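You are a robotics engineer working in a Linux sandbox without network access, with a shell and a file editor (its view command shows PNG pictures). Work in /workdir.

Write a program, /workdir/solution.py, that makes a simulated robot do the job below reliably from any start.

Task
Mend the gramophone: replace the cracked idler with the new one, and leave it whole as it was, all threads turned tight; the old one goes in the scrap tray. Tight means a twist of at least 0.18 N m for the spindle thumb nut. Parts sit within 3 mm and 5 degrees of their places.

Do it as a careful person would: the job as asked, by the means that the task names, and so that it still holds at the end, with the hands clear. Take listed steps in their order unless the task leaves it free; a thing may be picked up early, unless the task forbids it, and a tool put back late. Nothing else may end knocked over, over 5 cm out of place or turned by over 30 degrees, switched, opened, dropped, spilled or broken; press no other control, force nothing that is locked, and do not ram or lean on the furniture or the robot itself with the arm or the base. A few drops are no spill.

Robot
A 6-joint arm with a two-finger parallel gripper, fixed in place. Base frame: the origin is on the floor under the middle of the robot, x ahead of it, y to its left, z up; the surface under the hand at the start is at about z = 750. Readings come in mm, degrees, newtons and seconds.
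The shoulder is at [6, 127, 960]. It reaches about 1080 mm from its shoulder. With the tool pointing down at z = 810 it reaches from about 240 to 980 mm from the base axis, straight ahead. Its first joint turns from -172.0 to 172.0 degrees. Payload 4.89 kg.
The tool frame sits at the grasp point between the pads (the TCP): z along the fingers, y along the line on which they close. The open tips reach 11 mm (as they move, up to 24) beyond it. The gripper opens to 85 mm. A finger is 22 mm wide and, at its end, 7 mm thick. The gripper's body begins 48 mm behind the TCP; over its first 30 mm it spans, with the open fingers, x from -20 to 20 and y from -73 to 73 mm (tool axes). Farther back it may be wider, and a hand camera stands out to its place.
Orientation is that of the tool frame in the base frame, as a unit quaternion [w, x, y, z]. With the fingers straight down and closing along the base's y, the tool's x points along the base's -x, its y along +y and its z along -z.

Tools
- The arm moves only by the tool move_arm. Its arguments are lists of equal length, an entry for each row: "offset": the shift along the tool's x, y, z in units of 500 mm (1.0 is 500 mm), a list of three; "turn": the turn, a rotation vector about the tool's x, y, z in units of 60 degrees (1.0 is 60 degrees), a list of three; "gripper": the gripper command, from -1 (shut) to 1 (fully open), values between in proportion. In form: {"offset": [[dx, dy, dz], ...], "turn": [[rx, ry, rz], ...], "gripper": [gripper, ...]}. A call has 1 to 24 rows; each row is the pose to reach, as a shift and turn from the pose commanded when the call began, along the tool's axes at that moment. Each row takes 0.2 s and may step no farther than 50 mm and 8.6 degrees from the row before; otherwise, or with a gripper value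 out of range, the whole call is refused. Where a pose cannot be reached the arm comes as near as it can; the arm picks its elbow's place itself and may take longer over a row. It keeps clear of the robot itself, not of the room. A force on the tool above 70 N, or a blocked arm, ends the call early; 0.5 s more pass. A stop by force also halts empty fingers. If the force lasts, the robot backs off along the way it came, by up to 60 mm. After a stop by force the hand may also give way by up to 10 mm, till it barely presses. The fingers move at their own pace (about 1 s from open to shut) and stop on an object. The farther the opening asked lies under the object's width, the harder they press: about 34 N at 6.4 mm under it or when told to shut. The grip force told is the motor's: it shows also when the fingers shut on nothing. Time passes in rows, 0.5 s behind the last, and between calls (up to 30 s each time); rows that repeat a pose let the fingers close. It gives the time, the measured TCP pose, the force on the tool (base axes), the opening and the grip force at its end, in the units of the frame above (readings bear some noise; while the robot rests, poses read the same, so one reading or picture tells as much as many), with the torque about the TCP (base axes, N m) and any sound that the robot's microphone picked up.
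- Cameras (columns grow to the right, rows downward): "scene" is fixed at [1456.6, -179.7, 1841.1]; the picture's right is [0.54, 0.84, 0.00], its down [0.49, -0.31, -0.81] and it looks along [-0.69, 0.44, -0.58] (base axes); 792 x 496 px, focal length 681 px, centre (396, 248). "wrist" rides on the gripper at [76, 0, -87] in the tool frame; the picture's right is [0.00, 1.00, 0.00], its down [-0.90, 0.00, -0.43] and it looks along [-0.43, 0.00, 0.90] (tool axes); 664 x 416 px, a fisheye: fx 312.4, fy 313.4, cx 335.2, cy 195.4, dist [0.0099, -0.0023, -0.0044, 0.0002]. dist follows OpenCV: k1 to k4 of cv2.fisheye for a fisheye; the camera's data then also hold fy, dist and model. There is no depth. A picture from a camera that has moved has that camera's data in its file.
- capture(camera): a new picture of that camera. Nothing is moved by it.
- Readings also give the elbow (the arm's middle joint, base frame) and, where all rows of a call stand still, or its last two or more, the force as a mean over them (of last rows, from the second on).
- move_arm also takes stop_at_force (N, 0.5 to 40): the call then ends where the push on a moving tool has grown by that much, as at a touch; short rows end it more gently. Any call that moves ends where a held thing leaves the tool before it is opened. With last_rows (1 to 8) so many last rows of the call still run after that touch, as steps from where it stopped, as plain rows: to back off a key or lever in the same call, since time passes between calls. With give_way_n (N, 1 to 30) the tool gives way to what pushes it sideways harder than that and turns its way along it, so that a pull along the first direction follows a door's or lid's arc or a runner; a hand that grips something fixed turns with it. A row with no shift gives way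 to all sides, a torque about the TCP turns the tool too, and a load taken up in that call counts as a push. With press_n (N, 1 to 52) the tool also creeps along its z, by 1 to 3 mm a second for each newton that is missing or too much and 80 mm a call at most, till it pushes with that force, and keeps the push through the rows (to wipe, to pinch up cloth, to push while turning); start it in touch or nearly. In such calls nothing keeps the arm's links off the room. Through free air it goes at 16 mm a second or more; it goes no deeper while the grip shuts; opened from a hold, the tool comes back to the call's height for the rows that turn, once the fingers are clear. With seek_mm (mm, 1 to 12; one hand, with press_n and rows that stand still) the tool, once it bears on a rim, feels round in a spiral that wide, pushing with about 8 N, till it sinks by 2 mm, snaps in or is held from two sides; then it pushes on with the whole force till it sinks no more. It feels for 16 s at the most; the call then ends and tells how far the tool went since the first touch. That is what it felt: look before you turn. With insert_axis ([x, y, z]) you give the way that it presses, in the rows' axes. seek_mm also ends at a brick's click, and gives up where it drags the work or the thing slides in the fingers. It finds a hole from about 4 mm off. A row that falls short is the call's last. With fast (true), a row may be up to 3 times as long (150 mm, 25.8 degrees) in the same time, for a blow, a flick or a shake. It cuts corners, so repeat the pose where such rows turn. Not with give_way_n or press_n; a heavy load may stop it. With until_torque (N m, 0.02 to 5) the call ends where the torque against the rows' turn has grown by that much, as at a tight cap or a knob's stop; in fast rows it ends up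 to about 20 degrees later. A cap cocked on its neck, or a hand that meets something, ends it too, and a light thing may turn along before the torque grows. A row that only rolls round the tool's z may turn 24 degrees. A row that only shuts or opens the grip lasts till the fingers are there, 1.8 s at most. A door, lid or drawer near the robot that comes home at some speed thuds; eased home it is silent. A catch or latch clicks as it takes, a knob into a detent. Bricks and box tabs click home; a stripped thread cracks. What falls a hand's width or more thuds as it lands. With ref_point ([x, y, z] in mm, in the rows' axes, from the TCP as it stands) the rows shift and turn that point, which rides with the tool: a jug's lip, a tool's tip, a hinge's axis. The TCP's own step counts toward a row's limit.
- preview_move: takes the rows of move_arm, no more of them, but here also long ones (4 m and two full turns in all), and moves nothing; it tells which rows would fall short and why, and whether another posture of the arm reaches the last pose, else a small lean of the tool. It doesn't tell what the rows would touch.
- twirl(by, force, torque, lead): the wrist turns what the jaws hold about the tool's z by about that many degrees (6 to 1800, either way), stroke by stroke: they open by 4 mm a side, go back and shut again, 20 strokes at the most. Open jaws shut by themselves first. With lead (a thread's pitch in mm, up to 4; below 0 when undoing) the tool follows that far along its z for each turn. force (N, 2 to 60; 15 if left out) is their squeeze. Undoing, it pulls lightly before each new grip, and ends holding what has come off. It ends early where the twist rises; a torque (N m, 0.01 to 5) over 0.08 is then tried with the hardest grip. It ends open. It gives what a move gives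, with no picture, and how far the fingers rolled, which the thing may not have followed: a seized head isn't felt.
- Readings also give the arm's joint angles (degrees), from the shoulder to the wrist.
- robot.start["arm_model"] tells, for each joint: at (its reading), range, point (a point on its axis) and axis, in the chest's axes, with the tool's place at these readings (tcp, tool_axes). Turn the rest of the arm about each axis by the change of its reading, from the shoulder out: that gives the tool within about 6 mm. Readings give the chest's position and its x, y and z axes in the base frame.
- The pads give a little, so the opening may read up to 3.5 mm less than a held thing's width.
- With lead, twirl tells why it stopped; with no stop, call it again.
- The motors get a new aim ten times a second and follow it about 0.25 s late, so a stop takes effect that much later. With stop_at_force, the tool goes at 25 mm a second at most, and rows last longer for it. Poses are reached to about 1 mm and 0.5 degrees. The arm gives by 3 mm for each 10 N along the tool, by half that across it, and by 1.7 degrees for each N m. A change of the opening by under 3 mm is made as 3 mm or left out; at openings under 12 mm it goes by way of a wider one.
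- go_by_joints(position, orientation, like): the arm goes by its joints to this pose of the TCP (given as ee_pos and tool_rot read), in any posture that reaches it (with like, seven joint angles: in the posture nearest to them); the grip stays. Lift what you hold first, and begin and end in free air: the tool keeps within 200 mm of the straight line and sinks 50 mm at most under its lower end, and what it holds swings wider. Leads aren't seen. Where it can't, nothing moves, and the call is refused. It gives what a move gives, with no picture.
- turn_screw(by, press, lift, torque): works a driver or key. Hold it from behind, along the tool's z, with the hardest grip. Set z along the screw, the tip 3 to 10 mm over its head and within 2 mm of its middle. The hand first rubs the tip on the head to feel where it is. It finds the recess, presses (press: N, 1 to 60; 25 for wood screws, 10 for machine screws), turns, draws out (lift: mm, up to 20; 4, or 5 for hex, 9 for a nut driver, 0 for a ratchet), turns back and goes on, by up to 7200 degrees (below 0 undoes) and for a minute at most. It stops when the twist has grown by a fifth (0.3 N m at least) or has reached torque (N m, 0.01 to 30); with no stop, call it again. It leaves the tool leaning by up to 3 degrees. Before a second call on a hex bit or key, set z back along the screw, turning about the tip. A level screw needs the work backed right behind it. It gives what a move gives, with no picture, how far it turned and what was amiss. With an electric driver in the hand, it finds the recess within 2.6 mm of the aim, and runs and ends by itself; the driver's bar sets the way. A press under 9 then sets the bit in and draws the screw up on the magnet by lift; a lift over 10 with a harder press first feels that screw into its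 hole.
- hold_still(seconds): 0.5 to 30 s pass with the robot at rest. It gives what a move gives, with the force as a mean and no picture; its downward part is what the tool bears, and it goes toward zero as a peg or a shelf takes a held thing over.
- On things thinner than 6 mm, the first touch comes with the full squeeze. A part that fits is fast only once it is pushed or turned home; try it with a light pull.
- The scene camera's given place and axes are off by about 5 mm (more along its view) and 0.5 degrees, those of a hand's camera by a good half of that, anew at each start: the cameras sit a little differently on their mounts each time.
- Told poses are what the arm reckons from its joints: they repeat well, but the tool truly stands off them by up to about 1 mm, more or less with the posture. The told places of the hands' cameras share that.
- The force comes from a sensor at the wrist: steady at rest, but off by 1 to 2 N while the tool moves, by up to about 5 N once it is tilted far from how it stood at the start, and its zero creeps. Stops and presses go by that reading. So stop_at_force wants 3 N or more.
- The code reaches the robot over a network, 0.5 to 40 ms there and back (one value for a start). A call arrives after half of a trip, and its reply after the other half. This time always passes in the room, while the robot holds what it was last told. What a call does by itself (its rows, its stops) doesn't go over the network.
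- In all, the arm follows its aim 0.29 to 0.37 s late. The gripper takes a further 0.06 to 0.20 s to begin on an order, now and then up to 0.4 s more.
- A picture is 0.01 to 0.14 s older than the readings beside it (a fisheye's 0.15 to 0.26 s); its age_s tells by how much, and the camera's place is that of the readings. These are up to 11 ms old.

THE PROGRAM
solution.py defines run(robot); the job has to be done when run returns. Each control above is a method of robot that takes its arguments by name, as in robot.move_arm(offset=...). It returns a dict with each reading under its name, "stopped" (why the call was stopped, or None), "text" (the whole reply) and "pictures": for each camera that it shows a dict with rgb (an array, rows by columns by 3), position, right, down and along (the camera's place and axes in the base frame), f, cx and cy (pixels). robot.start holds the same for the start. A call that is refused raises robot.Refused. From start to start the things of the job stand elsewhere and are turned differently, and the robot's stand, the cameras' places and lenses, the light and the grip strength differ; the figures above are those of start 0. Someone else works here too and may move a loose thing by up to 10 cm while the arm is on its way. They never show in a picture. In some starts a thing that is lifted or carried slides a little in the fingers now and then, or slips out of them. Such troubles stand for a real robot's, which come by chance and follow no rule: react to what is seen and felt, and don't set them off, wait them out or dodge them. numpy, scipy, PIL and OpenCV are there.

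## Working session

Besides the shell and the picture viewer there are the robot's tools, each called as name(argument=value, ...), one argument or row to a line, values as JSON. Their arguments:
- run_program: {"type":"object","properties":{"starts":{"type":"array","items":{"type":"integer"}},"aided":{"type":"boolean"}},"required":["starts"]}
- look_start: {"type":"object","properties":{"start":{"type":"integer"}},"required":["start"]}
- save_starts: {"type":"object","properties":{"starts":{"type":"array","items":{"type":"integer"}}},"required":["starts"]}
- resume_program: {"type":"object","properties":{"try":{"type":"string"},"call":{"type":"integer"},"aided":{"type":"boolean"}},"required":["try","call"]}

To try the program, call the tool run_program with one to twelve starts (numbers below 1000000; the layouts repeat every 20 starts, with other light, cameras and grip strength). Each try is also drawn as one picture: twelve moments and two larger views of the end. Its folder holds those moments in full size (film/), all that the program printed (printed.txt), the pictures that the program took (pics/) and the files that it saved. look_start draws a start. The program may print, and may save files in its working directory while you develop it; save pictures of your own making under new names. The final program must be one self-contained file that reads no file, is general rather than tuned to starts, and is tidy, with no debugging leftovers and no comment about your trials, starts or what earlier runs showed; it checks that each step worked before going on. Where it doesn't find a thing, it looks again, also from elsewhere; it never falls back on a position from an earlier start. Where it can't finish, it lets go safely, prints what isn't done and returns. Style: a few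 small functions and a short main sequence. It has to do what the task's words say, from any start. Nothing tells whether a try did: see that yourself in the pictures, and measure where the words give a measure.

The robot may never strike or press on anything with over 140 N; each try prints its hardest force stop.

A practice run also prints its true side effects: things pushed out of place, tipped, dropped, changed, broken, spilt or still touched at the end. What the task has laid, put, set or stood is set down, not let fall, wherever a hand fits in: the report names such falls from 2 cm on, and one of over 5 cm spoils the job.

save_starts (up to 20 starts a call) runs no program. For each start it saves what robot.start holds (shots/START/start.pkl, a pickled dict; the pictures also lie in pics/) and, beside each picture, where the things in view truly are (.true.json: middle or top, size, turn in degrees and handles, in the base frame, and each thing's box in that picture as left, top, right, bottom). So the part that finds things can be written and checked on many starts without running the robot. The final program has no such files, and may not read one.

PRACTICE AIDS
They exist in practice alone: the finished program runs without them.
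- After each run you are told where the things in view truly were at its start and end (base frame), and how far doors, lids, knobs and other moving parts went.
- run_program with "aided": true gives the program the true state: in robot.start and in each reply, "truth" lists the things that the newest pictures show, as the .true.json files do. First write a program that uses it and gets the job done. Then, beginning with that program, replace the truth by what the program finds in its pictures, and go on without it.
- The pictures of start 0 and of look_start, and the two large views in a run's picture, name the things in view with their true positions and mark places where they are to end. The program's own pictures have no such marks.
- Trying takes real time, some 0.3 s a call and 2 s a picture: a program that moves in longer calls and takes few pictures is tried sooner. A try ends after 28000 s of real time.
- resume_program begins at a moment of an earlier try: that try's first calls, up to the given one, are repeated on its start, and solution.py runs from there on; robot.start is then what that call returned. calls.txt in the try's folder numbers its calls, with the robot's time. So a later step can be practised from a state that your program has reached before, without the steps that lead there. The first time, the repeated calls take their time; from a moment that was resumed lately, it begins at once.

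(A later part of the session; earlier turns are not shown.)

run_program(
  starts=[1,2,3,4,5,6],
  aided=true,
)

```text
start 1: the program crashed; ended at 432 s after 185 calls; force stops 0; side effects: none; picture: runs/008_start1/film.png
truly, at the start (base frame, mm): gramophone middle [111.0, 599.0, 819.0], turned -7.0 degrees; new idler middle [306.0, 645.0, 771.0], turned -7.0 degrees; gramophone platter middle [81.0, 603.0, 843.0], turned -7.0 degrees; spindle thumb nut middle [81.0, 603.0, 872.0], turned -7.0 degrees; scrap top [340.0, 510.0, 765.0], turned -7.0 degrees; scrap tray middle [340.0, 510.0, 770.0], turned -7.0 degrees
truly, at the end (base frame, mm): gramophone middle [111.0, 599.0, 819.0], turned -7.0 degrees; gramophone platter middle [81.0, 603.0, 843.0], turned -8.0 degrees; spindle thumb nut middle [419.0, 588.0, 768.0], turned -10.0 degrees; cracked idler middle [340.0, 510.0, 775.0], turned -7.0 degrees; scrap top [340.0, 510.0, 765.0], turned -7.0 degrees; scrap tray middle [340.0, 510.0, 770.0], turned -7.0 degrees; repair board middle [173.0, 611.0, 755.0], turned -7.0 degrees; bean jug middle [571.0, 870.0, 792.0], turned 0.0 degrees; gramophone leaflet middle [277.0, 929.0, 883.0], turned -1.0 degrees
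truly, parts that move: nutcracker lever turns from -95 (shut) to 0 (open) degrees: -95 at the start, -95 to -95 on the way, -95 at the end; cherry stoner plunger slides from 0 (shut) to 34 (open) mm: -0 at the start, -0 to -0 on the way, -0 at the end
0.  26.2] 0
 367.4 [43.1, 563.0, 858.2] -7 op 36.0 F [0.0, 0.0, 0.4]   [ 0.1 -0.  26.2] 0
left {'name': 'new idler', 'centre': [43.0, 563.0, 832.0], 'size': [49.0, 49.0, 20.0], 'yaw': -97.0, 'tilt': 0, 'foot_top_z': [822.0, 842.0]}
pick gramophone platter [-118.  648.  782.] moved [0. 0.] tilt 0
 383.3 [-118.2, 648.3, 812.2] -7 op 36.8 F [0.3, 0.8, 0.4]   [-0.2 -0.3 30.2] 0
 386.0 [-118.3, 647.8, 831.9] -7 op 36.8 F [0.4, 0.7, -2.3]   [-0.3  0.2 29.9] 0
 388.3 [-118.3, 647.6, 940.3] -7 op 36.8 F [-0.5, 0.3, -2.6]   [-0.4 -0.6 30.3] 0
 391.1 [81.4, 603.3, 940.1] -7 op 36.8 F [-0.1, 0.9, -2.5]   [-0.6 -0.2 29.1] 0
 392.4 [81.2, 603.4, 936.2] -7 op 36.8 F [-0.4, 0.9, -2.3]   [ 0.1 -0.4 29.2] 0
 398.7 [81.2, 603.6, 873.0] -7 op 36.8 F [0.8, 0.7, -1.9] stopped in row 24: the force on the tool changed b  [ 0.1 -0.6 30. ] 0
 401.0 [81.2, 603.6, 873.2] -7 op 58.4 F [0.7, 0.9, 0.5]   [ 0.1 -0.6 30.2] 0
left {'name': 'gramophone platter', 'centre': [81.0, 603.0, 843.0], 'size': [169.0, 169.0, 43.0], 'yaw': -8.0, 'tilt': 0, 'foot_top_z': [822.0, 865.0]}
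pick spindle thumb nut [427. 630. 768.] moved [ 0. -1.] tilt 0
 417.5 [427.1, 630.0, 787.2] 83 op 25.6 F [0.0, 0.7, 0.6]   [-0.   0.1 19.2] 0
 420.2 [426.9, 629.9, 806.9] 83 op 25.6 F [-0.6, 0.4, -0.1]   [-0.1 -0.1 18.9] 0
 421.7 [426.8, 629.7, 900.0] 83 op 0.0 F [0.2, 0.4, -0.3] stopped in row 6: the held thing left the tool; th  [ 43.3   2.7 131.7] 180
LOST spindle thumb nut stopped in row 6: the held thing left the tool; the commanded pose is now the measured one [426.8 629.7 900. ]
{'name': 'spindle thumb nut', 'centre': [419.0, 588.0, 768.0], 'size': [26.0, 26.0, 14.0], 'yaw': -10.0, 'tilt': 180, 'foot_top_z': [761.0, 775.0]}
pick spindle thumb nut [419. 588. 768.] moved [0. 0.] tilt 180
Traceback (most recent call last):
  File "solution.py", line 139, in run
    transfer(a, NUT, B(340, 70), yaw + 90, c, yaw, 872, 877, 'nuton')
    ~~~~~~~~^^^^^^^^^^^^^^^^^^^^^^^^^^^^^^^^^^^^^^^^^^^^^^^^^^^^^^^^^
  File "solution.py", line 104, in transfer
    else: guess = pick(a, name, guess, yaw0, tag)
                  ~~~~^^^^^^^^^^^^^^^^^^^^^^^^^^^
  File "solution.py", line 71, in pick
    if t['tilt'] > 10: raise RuntimeError('tilted')
                       ^^^^^^^^^^^^^^^^^^^^^^^^^^^^
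RuntimeError: tilted

start 2: the program crashed; ended at 276 s after 36 calls; force stops 0; side effects: rp nut is still touched; picture: runs/008_start2/film.png
truly, at the start (base frame, mm): gramophone middle [424.0, 598.0, 819.0], turned 4.0 degrees; new idler middle [607.0, 680.0, 771.0], turned 4.0 degrees; gramophone platter middle [394.0, 596.0, 843.0], turned 4.0 degrees; spindle thumb nut middle [394.0, 596.0, 872.0], turned 4.0 degrees; scrap top [665.0, 554.0, 765.0], turned 4.0 degrees; nutcracker lever middle [-100.0, 858.0, 946.0], turned to -95.0 degrees (shut -95.0, open 0.0); nutcracker middle [-100.0, 735.0, 784.0], turned 0.0 degrees
truly, at the end (base frame, mm): gramophone middle [424.0, 597.0, 819.0], turned 4.0 degrees; new idler middle [607.0, 680.0, 771.0], turned 4.0 degrees; gramophone platter middle [394.0, 595.0, 843.0], turned 4.0 degrees; spindle thumb nut middle [668.0, 671.0, 897.0], turned 170.0 degrees; scrap top [665.0, 554.0, 765.0], turned 4.0 degrees; scrap tray middle [665.0, 554.0, 770.0], turned 4.0 degrees; repair board middle [482.0, 622.0, 755.0], turned 4.0 degrees; bean jug middle [771.0, 920.0, 792.0], turned 0.0 degrees; gramophone leaflet middle [477.0, 948.0, 883.0], turned -2.0 degrees
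truly, parts that move: nutcracker lever turns from -95 (shut) to 0 (open) degrees: -95 at the start, -95 to -95 on the way, -95 at the end
93.4, 596.0, 902.6] 4 op 0.0 F [0.1, 0.1, 0.2] stopped in row 9: the force on the tool changed by 
twirl 100.0 [393.3, 595.7, 895.2] 204 op 38.9 F [0.5, 0.1, 0.0]  {'fingers rolled': -920.0, 'strokes': 6} [ 0.7 -0.3 20.2] 0
 105.3 [393.5, 595.8, 894.2] 36 op 38.9 F [-0.5, 0.6, -0.1]   [-0.5 -0.  19.2] 0
 107.4 [393.8, 596.2, 894.1] 4 op 38.9 F [-0.2, -0.5, 0.2]   [-0.2 -0.3 19.1] 0
twirl 177.2 [392.9, 595.5, 898.9] 204 op 41.6 F [0.3, 0.1, 0.2]  {'fingers rolled': -920.0, 'strokes': 6} [ 1.3 -0.3 20.9] 0
 182.4 [393.3, 595.9, 897.7] 36 op 41.6 F [0.2, 0.4, -0.1]   [-0.6 -0.3 19.7] 0
 184.5 [394.0, 595.8, 896.8] 4 op 41.6 F [0.2, 0.3, 0.0]   [ 0.   0.1 18.8] 0
twirl 251.6 [392.8, 595.4, 899.7] 211 op 39.7 F [0.1, -0.2, 0.0]  {'fingers rolled': -741.0, 'strokes': 7} [ 1.3  0.1 20.7] 0
 256.8 [393.7, 595.8, 899.2] 44 op 39.7 F [0.3, 0.0, -0.3]   [-0.3 -0.  20.2] 0
 259.1 [393.8, 596.0, 897.5] 4 op 39.7 F [-0.3, 0.0, 0.0]   [-0.2 -0.1 18.5] 0
twirl 268.9 [393.6, 595.1, 902.8] 204 op 27.3 F [0.3, -0.2, -1.1] it has come off its thread and is still held {'fingers rolled': -200.0, 'strokes': 2} [ 0.4  0.2 17.8] 0
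 271.6 [393.5, 595.4, 923.1] 204 op 27.3 F [0.1, 0.1, -0.9]   [ 0.3  0.5 18.1] 0
 272.9 [393.6, 595.3, 915.0] 204 op 27.3 F [0.2, 0.3, -0.5]   [ 0.3  0.4 18. ] 0
 275.9 [667.3, 670.8, 914.9] 114 op 27.3 F [0.4, 0.1, -0.5]  {'out of reach, approached as far as the arm can': 'row 12 (row 12: joint 3 at its end (1 is at the shoulder); short by 14.0 mm and 4.0 degrees)'} [ 0.1 -0.5 17.9] 1
Traceback (most recent call last):
  File "solution.py", line 131, in run
    transfer(a, NUT, c, yaw, B(340, 70), yaw + 90, 761, 761, 'nutoff', undo); release(a, NUT, 'nutoff')
    ~~~~~~~~^^^^^^^^^^^^^^^^^^^^^^^^^^^^^^^^^^^^^^^^^^^^^^^^^^^^^^^^^^^^^^^^
  File "solution.py", line 105, in transfer
    carry(a, name, xy, yaw1, 940 if name == PLAT else 915)
    ~~~~~^^^^^^^^^^^^^^^^^^^^^^^^^^^^^^^^^^^^^^^^^^^^^^^^^
  File "solution.py", line 81, in carry
    a.goto(P(a.p, z), step=20); a.goto(P(xy, z), yaw, step=25)
                                ~~~~~~^^^^^^^^^^^^^^^^^^^^^^^^
  File "solution.py", line 38, in goto
    if np.linalg.norm(p - s.p) > 6: raise RuntimeError('short')
                                    ^^^^^^^^^^^^^^^^^^^^^^^^^^^
RuntimeError: short

start 3: the program ran to its end; ended at 582 s after 210 calls; force stops 0; side effects: none; picture: runs/008_start3/film.png
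truly, at the start (base frame, mm): gramophone middle [151.0, 480.0, 819.0], turned -4.0 degrees; new idler middle [343.0, 538.0, 771.0], turned -4.0 degrees; gramophone platter middle [121.0, 482.0, 843.0], turned -4.0 degrees; spindle thumb nut middle [121.0, 482.0, 872.0], turned -4.0 degrees; scrap top [384.0, 405.0, 765.0], turned -4.0 degrees; repair board middle [212.0, 496.0, 755.0], turned -4.0 degrees; gramophone leaflet middle [280.0, 776.0, 883.0], turned -1.0 degrees
truly, at the end (base frame, mm): gramophone middle [151.0, 480.0, 819.0], turned -4.0 degrees; gramophone platter middle [121.0, 483.0, 843.0], turned -4.0 degrees; spindle thumb nut middle [121.0, 482.0, 872.0], turned -116.0 degrees; cracked idler middle [384.0, 404.0, 775.0], turned -4.0 degrees; scrap top [384.0, 405.0, 765.0], turned -4.0 degrees; repair board middle [212.0, 496.0, 755.0], turned -4.0 degrees; scrap tray middle [384.0, 405.0, 770.0], turned -4.0 degrees; gramophone leaflet middle [280.0, 776.0, 883.0], turned -1.0 degrees; masa ball middle [1.0, 801.0, 783.0]
truly, parts that move: nutcracker lever turns from -95 (shut) to 0 (open) degrees: -95 at the start, -95 to -95 on the way, -95 at the end

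 360.6 [-80.0, 518.0, 832.5] -4 op 36.7 F [0.0, -0.3, -3.4]   [-0.1 -0.9 30.5] 0
 362.8 [-80.4, 517.3, 940.1] -4 op 36.7 F [-0.3, -0.3, -3.3]   [-0.5 -0.2 30.1] 0
 365.6 [120.6, 481.8, 939.7] -4 op 36.7 F [-0.4, 0.0, -2.4]   [-0.3  0.1 29.7] 0
 366.9 [121.4, 482.8, 936.9] -4 op 36.7 F [0.2, -0.5, -2.9]   [ 0.4  0.2 29.9] 0
 368.1 [121.5, 481.2, 936.3] -4 op 36.7 F [0.0, 0.0, -2.9]   [ 0.4 -0.2 30.3] 0
 369.4 [120.5, 482.1, 936.6] -4 op 36.7 F [0.0, -0.1, -2.9]   [-0.4 -0.2 30.6] 0
 375.7 [120.4, 482.6, 873.7] -4 op 36.7 F [0.2, 0.2, -2.0] stopped in row 24: the force on the tool changed b  [-0.5  0.3 29.7] 0
 377.9 [120.5, 482.7, 874.0] -4 op 58.3 F [0.2, 0.1, 0.2]   [-0.4  0.2 31. ] 0
left {'name': 'gramophone platter', 'centre': [121.0, 483.0, 843.0], 'size': [169.0, 169.0, 43.0], 'yaw': -4.0, 'tilt': 0, 'foot_top_z': [822.0, 865.0]}
pick spindle thumb nut [465. 529. 768.] moved [-0.  1.] tilt 0
 396.8 [464.8, 529.4, 787.5] 86 op 25.6 F [0.2, 0.0, 0.0]   [ 0.4 -0.3 19.5] 0
 399.5 [464.7, 529.4, 807.1] 86 op 25.6 F [0.3, 0.3, -1.2]   [ 0.4  0.6 19.1] 0
 401.9 [464.4, 529.8, 915.3] 86 op 25.6 F [-0.4, -0.2, -1.5]   [ 0.8  0.5 19.3] 1
 405.7 [121.1, 481.4, 916.1] -4 op 25.6 F [0.5, 0.1, -0.9]   [ 0.9 -0.5 19.1] 1
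 406.9 [120.5, 482.2, 910.5] -4 op 25.6 F [0.2, 0.1, -0.2]   [ 0.6 -0.2 19.5] 0
 408.2 [121.2, 481.3, 911.3] -4 op 25.6 F [0.1, 0.5, -0.6]   [ 0.3 -0.4 19.3] 0
 409.4 [121.3, 483.0, 911.4] -4 op 25.6 F [0.4, 0.1, -0.6]   [ 0.2 -0.1 19.4] 1
 412.6 [121.5, 482.5, 899.0] -4 op 25.6 F [0.3, 0.3, 0.2] stopped in row 8: the force on the tool changed by  [ 0.3 -0.5 20. ] 0
twirl 478.6 [120.9, 483.0, 896.8] -84 op 39.2 F [-0.5, -0.2, -0.6]  {'fingers rolled': 980.0, 'strokes': 6} [-1.   0.1 20.8] 0
 481.8 [120.7, 482.4, 897.0] -4 op 39.2 F [0.0, -0.2, -0.7]   [-0.3 -0.4 21. ] 0
twirl 546.3 [121.2, 482.7, 895.3] -84 op 41.2 F [0.1, 0.5, 0.0]  {'fingers rolled': 980.0, 'strokes': 6} [-0.6  0.  22.3] 0
 549.4 [120.8, 481.8, 895.6] -4 op 41.2 F [0.2, 0.2, -0.2]   [-0.1  0.1 22.6] 0
twirl 575.8 [120.4, 482.2, 895.3] 20 op 41.2 F [0.6, -0.1, -0.3] the twist at the wrist rose to the torque asked fo {'fingers rolled': 211.0, 'strokes': 3} [-0.4 -0.5 23.3] 0
 577.5 [121.3, 481.7, 891.4] -4 op 41.2 F [-0.1, 0.0, 0.2]   [ 0.4  0.2 19.4] 0
 578.3 [121.3, 481.7, 891.5] -4 op 41.2 F [0.0, 0.1, 0.1]   [ 0.4  0.2 19.5] 0
left {'name': 'spindle thumb nut', 'centre': [121.0, 482.0, 872.0], 'size': [26.0, 26.0, 14.0], 'yaw': -116.0, 'tilt': 0, 'foot_top_z': [865.0, 879.0]}

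start 4: the program ran to its end; ended at 601 s after 216 calls; force stops 0; side effects: none; picture: runs/008_start4/film.png
truly, at the start (base frame, mm): gramophone middle [377.0, 559.0, 819.0], turned -2.0 degrees; new idler middle [567.0, 621.0, 771.0], turned -2.0 degrees; gramophone platter middle [347.0, 560.0, 843.0], turned -2.0 degrees; spindle thumb nut middle [347.0, 560.0, 872.0], turned -2.0 degrees; scrap top [612.0, 489.0, 765.0], turned -2.0 degrees
truly, at the end (base frame, mm): gramophone middle [377.0, 559.0, 819.0], turned -2.0 degrees; gramophone platter middle [347.0, 560.0, 843.0], turned -2.0 degrees; spindle thumb nut middle [347.0, 560.0, 872.0], turned 21.0 degrees; cracked idler middle [612.0, 489.0, 775.0], turned -2.0 degrees; scrap top [612.0, 489.0, 765.0], turned -2.0 degrees; repair board middle [437.0, 576.0, 755.0], turned -2.0 degrees; scrap tray middle [612.0, 489.0, 770.0], turned -2.0 degrees; gramophone leaflet middle [472.0, 924.0, 883.0], turned -1.0 degrees; masa ball middle [201.0, 901.0, 783.0]
truly, parts that move: nutcracker lever turns from -95 (shut) to 0 (open) degrees: -95 at the start, -95 to -95 on the way, -95 at the end; cherry stoner plunger slides from 0 (shut) to 34 (open) mm: -0 at the start, -0 to -0 on the way, -0 at the end
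p 36.8 F [-0.3, -1.6, -3.9]   [-0.1 -0.4 29.3] 0
 382.6 [143.8, 587.4, 939.9] -2 op 36.8 F [-0.4, -1.9, -3.5]   [-0.2 -0.3 29.9] 1
 385.5 [347.6, 559.5, 939.2] -2 op 36.8 F [-1.0, -0.6, -2.6]   [-0.3  0.3 36.2] 0
 386.7 [346.9, 559.9, 936.6] -2 op 36.8 F [-0.5, -0.9, -2.8]   [-0.1  0.2 36.6] 0
 392.5 [346.8, 560.3, 879.8] -2 op 36.8 F [-0.5, -1.6, -2.5] stopped in row 21: the force on the tool changed b  [-0.2 -0.1 35.8] 0
 394.7 [346.8, 560.3, 880.0] -2 op 58.3 F [-0.3, -1.4, 0.1]   [-0.2 -0.1 37. ] 0
left {'name': 'gramophone platter', 'centre': [347.0, 560.0, 843.0], 'size': [169.0, 169.0, 43.0], 'yaw': -2.0, 'tilt': 0, 'foot_top_z': [822.0, 865.0]}
pick spindle thumb nut [689. 618. 768.] moved [-0. -0.] tilt 0
 412.0 [689.4, 618.6, 787.4] 88 op 25.5 F [-0.9, -1.7, 0.1]   [ 1.5  0.4 19.4] 0
 414.6 [689.0, 617.9, 807.0] 88 op 25.5 F [-0.4, -1.5, -0.7]   [ 0.8 -0.  19. ] 0
 416.8 [689.2, 617.5, 914.8] 88 op 25.5 F [0.1, -1.5, -1.5]   [ 1.6  0.1 19.8] 1
 420.7 [347.6, 559.8, 914.8] -2 op 25.5 F [0.5, -1.5, -1.0]   [ 1.7  0.1 20.8] 0
 421.9 [346.9, 560.2, 911.5] -2 op 25.5 F [-0.4, -1.7, -0.3]   [ 1.8 -0.3 20.5] 0
 424.1 [348.7, 559.7, 911.3] -2 op 25.5 F [-0.4, -0.9, -0.1]   [ 1.8  0.2 21.3] 0
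 425.3 [348.8, 560.8, 911.3] -2 op 25.5 F [-0.4, -1.3, -0.6]   [ 0.9  0.2 21.3] 0
 426.6 [348.7, 559.8, 911.2] -2 op 25.5 F [0.0, -0.7, -0.7]   [ 1.6  0.1 21.2] 0
 428.6 [348.3, 559.7, 900.3] -2 op 25.5 F [0.1, -1.6, 0.4] stopped in row 8: the force on the tool changed by  [ 1.2  0.2 21.3] 0
twirl 494.0 [346.8, 559.9, 898.2] -103 op 39.1 F [-0.2, -0.7, -0.2]  {'fingers rolled': 1000.0, 'strokes': 7} [-0.1  0.3 22.2] 0
 497.6 [346.7, 559.4, 898.1] -2 op 39.1 F [-0.4, -1.5, -0.4]   [-0.3  0.6 22.1] 0
 498.9 [346.9, 560.4, 898.0] -2 op 39.1 F [-0.4, -1.5, -0.3]   [-0.1 -0.4 22. ] 0
twirl 563.9 [346.9, 560.6, 894.6] -103 op 41.2 F [-0.2, -1.4, -0.6]  {'fingers rolled': 1000.0, 'strokes': 7} [-0.8  0.5 21.6] 0
 567.5 [346.8, 559.8, 894.4] -2 op 41.2 F [-0.4, -1.2, -0.1]   [-0.2  0.2 21.4] 0
twirl 594.6 [346.8, 559.9, 894.0] 23 op 41.2 F [-0.5, -0.9, -0.4] the twist at the wrist rose to the torque asked fo {'fingers rolled': 186.0, 'strokes': 4} [-0.3  0.  22. ] 0
 596.5 [346.8, 560.0, 890.9] -2 op 41.2 F [-0.5, -1.5, -0.6]   [-0.2  0.1 18.9] 0
 597.3 [346.8, 560.0, 891.0] -2 op 41.2 F [-0.8, -1.7, -0.5]   [-0.2  0.1 19. ] 0
left {'name': 'spindle thumb nut', 'centre': [347.0, 560.0, 872.0], 'size': [26.0, 26.0, 14.0], 'yaw': 21.0, 'tilt': 0, 'foot_top_z': [865.0, 879.0]}

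start 5: the program ran to its end; ended at 580 s after 197 calls; force stops 0; side effects: none; picture: runs/008_start5/film.png
truly, at the start (base frame, mm): gramophone middle [278.0, 538.0, 819.0], turned -6.0 degrees; new idler middle [472.0, 589.0, 771.0], turned -6.0 degrees; gramophone platter middle [248.0, 541.0, 843.0], turned -6.0 degrees; spindle thumb nut middle [248.0, 541.0, 872.0], turned -5.0 degrees; scrap top [509.0, 455.0, 765.0], turned -6.0 degrees; scrap tray middle [509.0, 455.0, 770.0], turned -6.0 degrees
truly, at the end (base frame, mm): gramophone middle [278.0, 538.0, 819.0], turned -6.0 degrees; gramophone platter middle [248.0, 541.0, 843.0], turned -6.0 degrees; spindle thumb nut middle [248.0, 541.0, 872.0], turned 141.0 degrees; cracked idler middle [508.0, 455.0, 775.0], turned -6.0 degrees; scrap top [509.0, 455.0, 765.0], turned -6.0 degrees; repair board middle [340.0, 552.0, 755.0], turned -6.0 degrees; scrap tray middle [509.0, 455.0, 770.0], turned -6.0 degrees; gramophone leaflet middle [378.0, 869.0, 883.0], turned 1.0 degrees; masa ball middle [101.0, 901.0, 783.0]
truly, parts that move: nutcracker lever turns from -95 (shut) to 0 (open) degrees: -95 at the start, -95 to -95 on the way, -95 at the end
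.8 [48.9, 583.0, 831.4] -6 op 36.6 F [0.1, 0.4, -3.7]   [-0.   0.1 29.4] 0
 351.1 [49.1, 583.3, 940.5] -6 op 36.6 F [-0.2, 0.3, -3.1]   [ 0.1 -0.3 29.5] 0
 353.9 [248.2, 541.3, 939.7] -6 op 36.6 F [-0.3, 0.4, -2.4]   [ 0.1  0.6 28.7] 0
 355.1 [247.9, 540.3, 935.9] -6 op 36.6 F [-0.2, 0.2, -3.0]   [ 1.   0.7 28.9] 0
 356.3 [247.6, 542.0, 937.4] -6 op 36.6 F [-0.2, 0.6, -2.5]   [ 0.7 -0.  29.4] 0
 357.6 [247.9, 540.5, 935.5] -6 op 36.6 F [0.1, 0.4, -3.0]   [ 0.   0.6 29.5] 0
 363.9 [248.3, 540.8, 872.7] -6 op 36.6 F [-0.2, 0.6, -2.4] stopped in row 24: the force on the tool changed b  [ 0.4  0.2 29.7] 0
 366.2 [248.4, 540.8, 873.0] -6 op 58.5 F [-0.2, 0.5, -0.1]   [ 0.3  0.1 30. ] 0
left {'name': 'gramophone platter', 'centre': [248.0, 541.0, 843.0], 'size': [169.0, 169.0, 43.0], 'yaw': -6.0, 'tilt': 0, 'foot_top_z': [822.0, 865.0]}
pick spindle thumb nut [594. 575. 768.] moved [ 1. -0.] tilt 0
 382.3 [593.7, 575.1, 787.2] 84 op 27.8 F [0.0, 0.4, 0.0]   [ 0.1 -0.4 19.2] 0
 384.9 [593.9, 574.6, 807.4] 84 op 27.8 F [-0.4, 0.3, -1.3]   [-0.4 -0.2 19.4] 0
 387.2 [594.0, 574.9, 915.3] 84 op 27.8 F [-0.2, 0.5, -1.2]   [-0.2  0.1 19.3] 0
 391.0 [247.7, 541.6, 913.9] -6 op 27.8 F [0.1, 0.7, -0.6]   [-0.2  0.4 18.9] 0
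 392.2 [247.9, 541.6, 911.8] -6 op 27.8 F [0.1, 0.4, -0.7]   [-0.   0.3 18.8] 0
 393.5 [248.1, 540.4, 910.6] -6 op 27.8 F [-0.2, 0.8, -0.6]   [ 0.  -0.3 19.6] 0
 394.7 [247.8, 541.7, 910.7] -6 op 27.8 F [-0.1, 0.9, -0.7]   [-0.2  0.4 19.7] 0
 397.8 [247.9, 541.0, 900.5] -6 op 27.8 F [-1.1, -2.3, -1.1] stopped in row 8: the force on the tool changed by  [-0.2  0.1 19.5] 0
twirl 463.8 [247.8, 540.6, 899.5] -96 op 41.1 F [0.1, 0.3, -0.7]  {'fingers rolled': 990.0, 'strokes': 7} [ 0.6 -0.2 23.5] 0
 467.2 [248.0, 540.6, 899.5] -6 op 41.1 F [-0.4, 0.5, -0.4]   [-0.   0.4 23.5] 0
twirl 532.5 [247.8, 540.6, 897.1] -96 op 41.1 F [0.2, 0.5, -0.5]  {'fingers rolled': 990.0, 'strokes': 7} [ 0.3 -0.2 24.1] 0
 535.9 [248.1, 540.9, 897.5] -6 op 41.1 F [-0.1, 0.3, -0.9]   [ 0.   0.1 24.5] 0
twirl 572.3 [248.6, 540.9, 896.7] 52 op 39.2 F [-0.4, 0.4, -0.6] the twist at the wrist rose to the torque asked fo {'fingers rolled': 292.0, 'strokes': 5} [ 0.2  0.3 24.7] 0
 575.0 [248.3, 540.8, 891.3] -6 op 38.9 F [0.0, 0.3, -0.4]   [ 0.3  0.2 19.3] 0
 575.8 [248.3, 540.8, 891.4] -6 op 42.2 F [-0.2, 0.1, -0.5]   [ 0.3  0.2 19.4] 0
left {'name': 'spindle thumb nut', 'centre': [248.0, 541.0, 872.0], 'size': [26.0, 26.0, 14.0], 'yaw': 141.0, 'tilt': 0, 'foot_top_z': [865.0, 879.0]}

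start 6: the program ran to its end; ended at 640 s after 203 calls; force stops 0; side effects: none; picture: runs/008_start6/film.png
truly, at the start (base frame, mm): gramophone middle [275.0, 638.0, 819.0], turned -11.0 degrees; new idler middle [472.0, 672.0, 771.0], turned -11.0 degrees; gramophone platter middle [245.0, 644.0, 843.0], turned -11.0 degrees; spindle thumb nut middle [245.0, 644.0, 872.0], turned -11.0 degrees; scrap top [498.0, 535.0, 765.0], turned -11.0 degrees
truly, at the end (base frame, mm): gramophone middle [274.0, 638.0, 819.0], turned -11.0 degrees; gramophone platter middle [245.0, 644.0, 843.0], turned -11.0 degrees; spindle thumb nut middle [245.0, 644.0, 872.0], turned -87.0 degrees; cracked idler middle [497.0, 535.0, 775.0], turned -11.0 degrees; scrap top [498.0, 535.0, 765.0], turned -11.0 degrees; repair board middle [337.0, 647.0, 755.0], turned -11.0 degrees; scrap tray middle [498.0, 535.0, 770.0], turned -11.0 degrees; masa ball middle [151.0, 1001.0, 783.0]; gramophone leaflet middle [426.0, 1013.0, 883.0], turned -1.0 degrees
truly, parts that move: nutcracker lever turns from -95 (shut) to 0 (open) degrees: -95 at the start, -95 to -95 on the way, -95 at the end
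43.9, 936.1] -11 op 36.8 F [-0.9, 0.4, -2.9]   [ 0.1  0.3 29.1] 0
 426.9 [245.4, 644.0, 873.1] -11 op 36.8 F [-0.9, -0.6, -3.1] stopped in row 24: the force on the tool changed b  [ 0.4  0.1 29.1] 0
 429.2 [246.0, 644.6, 873.4] -11 op 58.4 F [-0.4, -0.2, -0.3]   [ 0.8 -0.6 30.4] 0
left {'name': 'gramophone platter', 'centre': [245.0, 644.0, 843.0], 'size': [169.0, 169.0, 43.0], 'yaw': -11.0, 'tilt': 0, 'foot_top_z': [822.0, 865.0]}
pick spindle thumb nut [592. 648. 768.] moved [-0.  0.] tilt 0
 446.9 [592.3, 647.9, 787.0] 79 op 25.6 F [-0.3, -0.1, -0.1]   [ 0.   0.3 19. ] 1
 449.6 [592.3, 647.9, 806.9] 79 op 25.6 F [-0.8, 0.3, -1.3]   [ 0.   0.3 18.9] 1
 451.8 [592.1, 648.1, 915.3] 79 op 25.6 F [-0.7, -0.1, -1.1]   [ 0.1  0.1 19.3] 1
 455.7 [245.4, 643.3, 915.4] -11 op 25.6 F [-0.3, -0.1, -0.8]   [ 0.4  0.5 19.4] 1
 456.9 [245.0, 644.8, 911.1] -11 op 25.6 F [-0.4, -0.1, -0.7]   [ 1.1  0.1 19.1] 1
 458.1 [244.7, 644.1, 910.8] -11 op 25.6 F [-0.5, -0.1, -0.9]   [ 0.6 -0.2 18.8] 1
 461.3 [245.4, 644.0, 902.1] -11 op 25.6 F [-0.7, 0.1, 0.5] stopped in row 8: the force on the tool changed by  [ 0.6  0.9 19.1] 0
 466.2 [245.5, 642.7, 898.5] -11 op 25.6 F [-0.7, 1.5, 0.0] stopped in row 4: it sank and bears again, or is h {'the tool went since the first touch': [0.0, -1.2, 0.2]} [ 0.5 -0.1 18.5] 1
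stopped in row 4: it sank and bears again, or is held from two sides; the commanded pose is now the measured one
twirl 532.5 [244.8, 642.9, 896.5] -90 op 38.8 F [-0.2, 0.2, -0.6]  {'fingers rolled': 980.0, 'strokes': 6} [ 0.8  0.2 20.5] 0
 535.6 [245.3, 643.7, 896.4] -11 op 38.8 F [-0.5, -0.1, -0.8]   [ 0.5  0.2 20.4] 0
twirl 600.2 [244.9, 643.2, 893.8] -91 op 40.8 F [-0.8, 0.1, -0.5]  {'fingers rolled': 980.0, 'strokes': 6} [ 0.9  0.2 20.8] 0
 603.4 [245.3, 644.4, 894.0] -11 op 40.8 F [-1.1, -0.1, -0.7]   [ 0.2 -0.6 21. ] 0
twirl 630.9 [245.0, 643.2, 893.3] -41 op 41.2 F [-0.9, -0.4, -0.7] the twist at the wrist rose to the torque asked fo {'fingers rolled': 219.0, 'strokes': 3} [ 0.5  0.6 21.3] 0
 632.8 [245.5, 644.2, 890.9] -11 op 41.2 F [-1.2, 0.4, -1.1]   [ 0.4 -0.3 18.9] 0
 634.0 [244.0, 643.9, 891.1] -11 op 41.2 F [-0.7, -0.1, -0.9]   [-1.   0.3 19.1] 0
 635.2 [245.4, 644.3, 891.0] -11 op 41.2 F [-1.1, 0.2, -0.7]   [ 0.5 -0.3 19. ] 0
 636.1 [245.4, 644.3, 891.1] -11 op 41.2 F [-0.8, 0.3, -0.7]   [ 0.5 -0.3 19.1] 0
left {'name': 'spindle thumb nut', 'centre': [245.0, 644.0, 872.0], 'size': [26.0, 26.0, 14.0], 'yaw': -87.0, 'tilt': 0, 'foot_top_z': [865.0, 879.0]}
```

```bash
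cd /workdir; for d in $(ls -d runs/* | tail -6); do echo == $d; grep -E 'LOST|MOVED|^pick|deck frame|^tray|Error|^twirl|^touch' $d/printed.txt | cut -c1-200; done
```

```text
== runs/008_start1
touch 27.8 [81.3, 602.8, 903.4] -7 op 0.0 F [0.2, 0.1, 0.2] stopped in row 9: the force on the tool changed by 
twirl 101.4 [81.2, 603.1, 894.8] 223 op 39.2 F [-0.1, 0.5, 0.0]  {'fingers rolled': -950.0, 'strokes': 6} [-0.3 -0.  19.8] 0
twirl 178.4 [81.1, 602.8, 899.3] 223 op 39.2 F [0.4, 0.1, 0.1]  {'fingers rolled': -950.0, 'strokes': 6} [-0.1 -0.1 20.3] 0
twirl 243.0 [80.8, 603.0, 905.1] 223 op 26.0 F [0.4, 0.0, -0.4] it has come off its thread and is still held {'fingers rolled': -770.0, 'strokes': 5} [ 0.2  0.2 20.1] 1
pick gramophone platter [ 81. 603. 843.] moved [0. 0.] tilt 0
idler in deck frame [-32.8 -44.3 -40. ]
tray [340.0, 510.0, 770.0] [339.44646935 508.80115457]
pick cracked idler [ 43. 563. 832.] moved [0. 0.] tilt 0
pick new idler [306. 645. 771.] moved [-1.  0.] tilt 0
pick gramophone platter [-118.  648.  782.] moved [0. 0.] tilt 0
pick spindle thumb nut [427. 630. 768.] moved [ 0. -1.] tilt 0
LOST spindle thumb nut stopped in row 6: the held thing left the tool; the commanded pose is now the measured one [426.8 629.7 900. ]
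pick spindle thumb nut [419. 588. 768.] moved [0. 0.] tilt 180
    if t['tilt'] > 10: raise RuntimeError('tilted')
RuntimeError: tilted
== runs/008_start2
touch 27.3 [393.4, 596.0, 902.6] 4 op 0.0 F [0.1, 0.1, 0.2] stopped in row 9: the force on the tool changed by 
twirl 100.0 [393.3, 595.7, 895.2] 204 op 38.9 F [0.5, 0.1, 0.0]  {'fingers rolled': -920.0, 'strokes': 6} [ 0.7 -0.3 20.2] 0
twirl 177.2 [392.9, 595.5, 898.9] 204 op 41.6 F [0.3, 0.1, 0.2]  {'fingers rolled': -920.0, 'strokes': 6} [ 1.3 -0.3 20.9] 0
twirl 251.6 [392.8, 595.4, 899.7] 211 op 39.7 F [0.1, -0.2, 0.0]  {'fingers rolled': -741.0, 'strokes': 7} [ 1.3  0.1 20.7] 0
twirl 268.9 [393.6, 595.1, 902.8] 204 op 27.3 F [0.3, -0.2, -1.1] it has come off its thread and is still held {'fingers rolled': -200.0, 'strokes': 2} [ 0.4  0.2 17.8] 0
    if np.linalg.norm(p - s.p) > 6: raise RuntimeError('short')
RuntimeError: short
== runs/008_start3
touch 25.8 [120.7, 481.8, 902.8] -4 op 0.0 F [0.2, 0.7, 0.7] stopped in row 8: the force on the tool changed by 
twirl 100.1 [120.9, 482.4, 896.3] 216 op 39.2 F [0.0, 0.0, -0.4]  {'fingers rolled': -940.0, 'strokes': 6} [ 0.1  0.6 21.3] 0
twirl 176.4 [121.3, 482.7, 898.6] 216 op 39.2 F [0.5, -0.2, -0.2]  {'fingers rolled': -940.0, 'strokes': 6} [-0.4  0.4 19.6] 0
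twirl 210.9 [121.1, 482.4, 904.0] 216 op 25.9 F [0.4, -0.3, -1.1] it has come off its thread and is still held {'fingers rolled': -400.0, 'strokes': 3} [-0.3  0.3 20. ] 0
pick gramophone platter [121. 482. 843.] moved [0. 0.] tilt 0
idler in deck frame [-33.1 -43.4 -40. ]
tray [384.0, 405.0, 770.0] [384.0222641  401.45629392]
pick cracked idler [ 85. 441. 832.] moved [0. 0.] tilt 0
pick new idler [343. 538. 771.] moved [-1.  2.] tilt 0
pick gramophone platter [-81. 517. 782.] moved [-1.  1.] tilt 0
pick spindle thumb nut [465. 529. 768.] moved [-0.  1.] tilt 0
twirl 478.6 [120.9, 483.0, 896.8] -84 op 39.2 F [-0.5, -0.2, -0.6]  {'fingers rolled': 980.0, 'strokes': 6} [-1.   0.1 20.8] 0
twirl 546.3 [121.2, 482.7, 895.3] -84 op 41.2 F [0.1, 0.5, 0.0]  {'fingers rolled': 980.0, 'strokes': 6} [-0.6  0.  22.3] 0
twirl 575.8 [120.4, 482.2, 895.3] 20 op 41.2 F [0.6, -0.1, -0.3] the twist at the wrist rose to the torque asked fo {'fingers rolled': 211.0, 'strokes': 3} [-0.4 -0.5 23.3] 0
== runs/008_start4
touch 28.0 [347.2, 560.6, 902.8] -2 op 0.0 F [0.0, -0.8, 1.0] stopped in row 8: the force on the tool changed by 
twirl 99.8 [346.2, 559.9, 893.6] 198 op 38.9 F [0.2, -0.9, -0.3]  {'fingers rolled': -920.0, 'strokes': 6} [ 0.9 -0.1 18.6] 0
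twirl 175.6 [346.6, 560.1, 897.1] 198 op 42.0 F [-0.3, -1.2, -0.5]  {'fingers rolled': -920.0, 'strokes': 6} [ 0.3  0.  19.1] 0
twirl 222.4 [346.2, 559.6, 904.7] 197 op 26.1 F [-0.2, -1.4, -1.3] it has come off its thread and is still held {'fingers rolled': -560.0, 'strokes': 4} [ 1.  -0.1 19.7] 0
pick gramophone platter [347. 560. 843.] moved [0. 0.] tilt 0
LOST gramophone platter stopped in row 4: the held thing left the tool; the commanded pose is now the measured one [346.7 559.7 941.1]
pick gramophone platter [347. 560. 843.] moved [0. 0.] tilt 0
idler in deck frame [-33.5 -44.2 -40. ]
tray [612.0, 489.0, 770.0] [612.67297285 488.68470361]
pick cracked idler [312. 517. 832.] moved [0. 0.] tilt 0
pick new idler [567. 621. 771.] moved [-1. -0.] tilt 0
pick gramophone platter [144. 587. 782.] moved [-1. -0.] tilt 0
pick spindle thumb nut [689. 618. 768.] moved [-0. -0.] tilt 0
twirl 494.0 [346.8, 559.9, 898.2] -103 op 39.1 F [-0.2, -0.7, -0.2]  {'fingers rolled': 1000.0, 'strokes': 7} [-0.1  0.3 22.2] 0
twirl 563.9 [346.9, 560.6, 894.6] -103 op 41.2 F [-0.2, -1.4, -0.6]  {'fingers rolled': 1000.0, 'strokes': 7} [-0.8  0.5 21.6] 0
twirl 594.6 [346.8, 559.9, 894.0] 23 op 41.2 F [-0.5, -0.9, -0.4] the twist at the wrist rose to the torque asked fo {'fingers rolled': 186.0, 'strokes': 4} [-0.3  0.  22. ] 0
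== runs/008_start5
touch 27.8 [248.0, 541.0, 902.8] -6 op 0.0 F [0.1, 0.2, 0.3] stopped in row 9: the force on the tool changed by 
twirl 99.2 [248.2, 540.3, 895.2] 204 op 38.9 F [-0.1, -0.1, -0.2]  {'fingers rolled': -930.0, 'strokes': 6} [-0.1 -0.6 20.2] 0
twirl 176.6 [247.9, 540.2, 895.4] 203 op 41.4 F [0.0, -0.1, -0.3]  {'fingers rolled': -930.0, 'strokes': 6} [ 0.6 -0.6 17.4] 0
twirl 208.0 [247.7, 540.2, 903.2] 204 op 27.8 F [-0.1, 0.1, -1.1] it has come off its thread and is still held {'fingers rolled': -390.0, 'strokes': 3} [ 0.6 -0.7 19.2] 0
pick gramophone platter [248. 541. 843.] moved [0. 0.] tilt 0
idler in deck frame [-32.5 -44.6 -40. ]
tray [509.0, 455.0, 770.0] [508.05110324 451.32601433]
pick cracked idler [211. 500. 832.] moved [0. 0.] tilt 0
pick new idler [472. 589. 771.] moved [-1.  2.] tilt 0
pick gramophone platter [ 49. 583. 782.] moved [1. 1.] tilt 0
pick spindle thumb nut [594. 575. 768.] moved [ 1. -0.] tilt 0
twirl 463.8 [247.8, 540.6, 899.5] -96 op 41.1 F [0.1, 0.3, -0.7]  {'fingers rolled': 990.0, 'strokes': 7} [ 0.6 -0.2 23.5] 0
twirl 532.5 [247.8, 540.6, 897.1] -96 op 41.1 F [0.2, 0.5, -0.5]  {'fingers rolled': 990.0, 'strokes': 7} [ 0.3 -0.2 24.1] 0
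twirl 572.3 [248.6, 540.9, 896.7] 52 op 39.2 F [-0.4, 0.4, -0.6] the twist at the wrist rose to the torque asked fo {'fingers rolled': 292.0, 'strokes': 5} [ 0.2  0.3 24.7] 0
== runs/008_start6
touch 26.8 [245.0, 644.3, 902.2] -11 op 0.0 F [-0.4, -0.2, 0.4] stopped in row 9: the force on the tool changed by 
twirl 99.4 [245.2, 643.2, 894.6] 209 op 38.8 F [-0.3, -0.2, -0.3]  {'fingers rolled': -940.0, 'strokes': 6} [ 0.4 -0.6 19.6] 0
twirl 176.6 [245.6, 643.8, 897.3] 209 op 38.8 F [-0.5, 0.0, 0.0]  {'fingers rolled': -940.0, 'strokes': 6} [-0.2 -0.5 18.3] 0
twirl 250.9 [244.9, 643.0, 900.4] 121 op 39.2 F [-0.3, -0.3, 0.5]  {'fingers rolled': -672.0, 'strokes': 6} [ 0.2  0.  21.4] 0
twirl 265.4 [245.2, 643.7, 902.7] 209 op 26.0 F [-0.4, 0.1, -0.8] it has come off its thread and is still held {'fingers rolled': -220.0, 'strokes': 2} [ 0.1 -0.3 18.7] 0
pick gramophone platter [245. 644. 843.] moved [0. 0.] tilt 0
idler in deck frame [-32.  -44.9 -40. ]
tray [498.0, 535.0, 770.0] [496.24592745 532.00230387]
pick cracked idler [205. 606. 832.] moved [0. 0.] tilt 0
pick new idler [472. 672. 771.] moved [-1.  2.] tilt 0
pick gramophone platter [ 50. 703. 782.] moved [0. 1.] tilt 0
pick spindle thumb nut [592. 648. 768.] moved [-0.  0.] tilt 0
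twirl 532.5 [244.8, 642.9, 896.5] -90 op 38.8 F [-0.2, 0.2, -0.6]  {'fingers rolled': 980.0, 'strokes': 6} [ 0.8  0.2 20.5] 0
twirl 600.2 [244.9, 643.2, 893.8] -91 op 40.8 F [-0.8, 0.1, -0.5]  {'fingers rolled': 980.0, 'strokes': 6} [ 0.9  0.2 20.8] 0
twirl 630.9 [245.0, 643.2, 893.3] -41 op 41.2 F [-0.9, -0.4, -0.7] the twist at the wrist rose to the torque asked fo {'fingers rolled': 219.0, 'strokes': 3} [ 0.5  0.6 21.3] 0
```

```bash
cd /workdir; sed -n '/^twirl 222/,/^twirl 494/p' runs/008_start4/printed.txt | grep -v ^left | cut -c1-150 | awk 'NR<75' | sed 's/stopped in row//; s/F \[[^]]*\]//' ; cat > topng.py <<'E'
import sys,pickle,cv2
for f in sys.argv[1:]:
    p=pickle.load(open(f,'rb')); cv2.imwrite(f[:-4]+'.png',p['rgb'][...,::-1])
E
ls runs/008_start1/*.pkl | tail -5; python3 topng.py runs/008_start1/*nut*.pkl
```

```text
twirl 222.4 [346.2, 559.6, 904.7] 197 op 26.1  it has come off its thread and is still held {'fingers rolled': -560.0, 'strokes': 
 225.1 [346.1, 559.7, 924.6] 197 op 26.1    [ 0.1 -0.3 19.6] 0
 226.3 [346.1, 559.7, 915.6] 197 op 26.1    [ 0.9 -0.  19.6] 1
 230.1 [689.5, 619.1, 913.6] 88 op 26.1    [ 0.1  0.5 19.6] 1
 231.8 [688.8, 618.1, 794.7] 88 op 26.1    [ 0.1 -0.2 18.7] 1
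 234.7 [688.6, 617.9, 787.3] 88 op 26.1   7: the force on the tool changed by  [-0.1 -0.4 19.3] 1
 236.9 [688.6, 617.9, 787.2] 88 op 42.0    [-0.1 -0.4 19.2] 0
pick gramophone platter [347. 560. 843.] moved [0. 0.] tilt 0
 253.7 [347.0, 559.8, 872.7] -2 op 36.8    [ 0.1  0.2 29.7] 0
 256.4 [346.7, 559.6, 892.6] -2 op 36.8    [ 0.8  0.4 29.6] 0
 257.4 [346.7, 559.7, 941.1] -2 op 22.3   4: the held thing left the tool; th  [ 0.3 -0.1 98.1] 0
LOST gramophone platter  4: the held thing left the tool; the commanded pose is now the measured one [346.7 559.7 941.1]
{'name': 'gramophone platter', 'centre': [347.0, 560.0, 843.0], 'size': [169.0, 169.0, 43.0], 'yaw': -2.0, 'tilt': 0, 'foot_top_z': [822.0, 865.0]}
pick gramophone platter [347. 560. 843.] moved [0. 0.] tilt 0
 273.7 [347.1, 560.2, 872.7] -2 op 36.8    [ 0.9 -0.3 29.7] 0
 276.3 [346.9, 559.7, 892.5] -2 op 36.8    [ 0.7  0.2 29.5] 0
 277.9 [346.9, 559.9, 940.5] -2 op 36.8    [ 1.   0.2 29.5] 1
 280.8 [144.7, 587.7, 939.9] -2 op 36.8    [ 0.7  0.2 28.9] 0
 282.4 [144.8, 587.4, 820.5] -2 op 36.8    [ 1.  -0.3 29.5] 1
 285.5 [144.6, 587.3, 811.9] -2 op 36.8   8: the force on the tool changed by  [ 0.7 -0.2 28.9] 0
 287.7 [144.6, 587.4, 812.0] -2 op 58.3    [ 0.8 -0.3 30. ] 0
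idler in deck frame [-33.5 -44.2 -40. ]
tray [612.0, 489.0, 770.0] [612.67297285 488.68470361]
pick cracked idler [312. 517. 832.] moved [0. 0.] tilt 0
 312.2 [311.8, 517.3, 855.6] -2 op 14.8    [-0.3 -0.3 23.6] 0
 314.9 [311.6, 517.0, 875.2] -2 op 14.8    [-0.5  0.1 23.2] 0
 316.3 [311.6, 517.8, 915.3] -2 op 14.8    [-0.3  0.3 23.3] 1
 319.9 [611.9, 487.8, 914.4] -2 op 14.8    [-0.   0.1 23.4] 0
 321.5 [611.1, 489.3, 807.1] -2 op 14.8    [-0.1 -0.3 24.1] 0
 322.8 [612.0, 489.2, 807.0] -2 op 14.8    [ 0.  -0.1 24. ] 0
 325.8 [612.0, 489.1, 798.8] -2 op 14.8   7: the force on the tool changed by  [-0.  -0.  23.8] 0
 328.0 [612.0, 489.0, 798.8] -2 op 36.0    [ 0.  -0.1 23.8] 0
pick new idler [567. 621. 771.] moved [-1. -0.] tilt 0
 345.2 [567.3, 621.1, 795.2] 88 op 14.8    [ 0.   0.3 24.2] 0
 347.9 [567.1, 620.9, 815.1] 88 op 14.8    [-0.2  0.1 24.1] 0
 349.9 [567.7, 620.3, 914.8] 88 op 14.8    [-0.7 -0.4 23.8] 0
 353.3 [312.2, 517.3, 913.9] -2 op 14.8    [ 0.2 -0.2 23.9] 0
 354.5 [312.1, 517.5, 884.4] -2 op 14.8    [ 0.1 -0.7 24.4] 0
 355.8 [311.9, 516.6, 884.4] -2 op 14.8    [-0.1 -0.5 24.4] 0
 360.7 [312.1, 517.3, 856.2] -2 op 14.8   17: the force on the tool changed b  [ 0.1 -0.2 24.2] 0
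 363.0 [312.1, 517.2, 856.3] -2 op 36.0    [ 0.1 -0.1 24.3] 0
pick gramophone platter [144. 587. 782.] moved [-1. -0.] tilt 0
 377.8 [144.0, 586.9, 812.3] -2 op 36.8    [ 0.1 -0.1 30.3] 0
 380.4 [143.9, 587.2, 832.3] -2 op 36.8    [-0.1 -0.4 29.3] 0
 382.6 [143.8, 587.4, 939.9] -2 op 36.8    [-0.2 -0.3 29.9] 1
 385.5 [347.6, 559.5, 939.2] -2 op 36.8    [-0.3  0.3 36.2] 0
 386.7 [346.9, 559.9, 936.6] -2 op 36.8    [-0.1  0.2 36.6] 0
 392.5 [346.8, 560.3, 879.8] -2 op 36.8   21: the force on the tool changed b  [-0.2 -0.1 35.8] 0
 394.7 [346.8, 560.3, 880.0] -2 op 58.3    [-0.2 -0.1 37. ] 0
pick spindle thumb nut [689. 618. 768.] moved [-0. -0.] tilt 0
 412.0 [689.4, 618.6, 787.4] 88 op 25.5    [ 1.5  0.4 19.4] 0
 414.6 [689.0, 617.9, 807.0] 88 op 25.5    [ 0.8 -0.  19. ] 0
 416.8 [689.2, 617.5, 914.8] 88 op 25.5    [ 1.6  0.1 19.8] 1
 420.7 [347.6, 559.8, 914.8] -2 op 25.5    [ 1.7  0.1 20.8] 0
 421.9 [346.9, 560.2, 911.5] -2 op 25.5    [ 1.8 -0.3 20.5] 0
 424.1 [348.7, 559.7, 911.3] -2 op 25.5    [ 1.8  0.2 21.3] 0
 425.3 [348.8, 560.8, 911.3] -2 op 25.5    [ 0.9  0.2 21.3] 0
 426.6 [348.7, 559.8, 911.2] -2 op 25.5    [ 1.6  0.1 21.2] 0
 428.6 [348.3, 559.7, 900.3] -2 op 25.5   8: the force on the tool changed by  [ 1.2  0.2 21.3] 0
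twirl 494.0 [346.8, 559.9, 898.2] -103 op 39.1   {'fingers rolled': 1000.0, 'strokes': 7} [-0.1  0.3 22.2] 0
runs/008_start1/36_nuton_far.pkl
runs/008_start1/37_nuton_near.pkl
runs/008_start1/38_nuton_grip.pkl
runs/008_start1/39_nuton_lost.pkl
runs/008_start1/40_nuton_far.pkl
```

```bash
cd /workdir; python3 - <<'E'
from PIL import Image
d='runs/008_start1/'
fs=['36_nuton_far','40_nuton_far','37_nuton_near','38_nuton_grip']
M=Image.new('RGB',(1600,800))
for k,(f,box) in enumerate(zip(fs,[(305,150,365,210),(305,150,365,210),(285,170,385,270),(285,205,385,305)])):
    M.paste(Image.open(d+f+'.png').crop(box).resize((400,400),Image.LANCZOS),(k*400,0))
M.paste(Image.open(d+'39_nuton_lost.png').resize((640,400)),(0,400))
M.paste(Image.open('runs/002_start0/a2.png').crop((590,110,664,184)).resize((400,400),Image.LANCZOS),(640,400))
M.paste(Image.open('runs/004_start0/f1.png').crop((10,190,60,240)).resize((400,400),Image.LANCZOS),(1040,400))
M.save('v/m.png')
E
```

```text
(no output)
```

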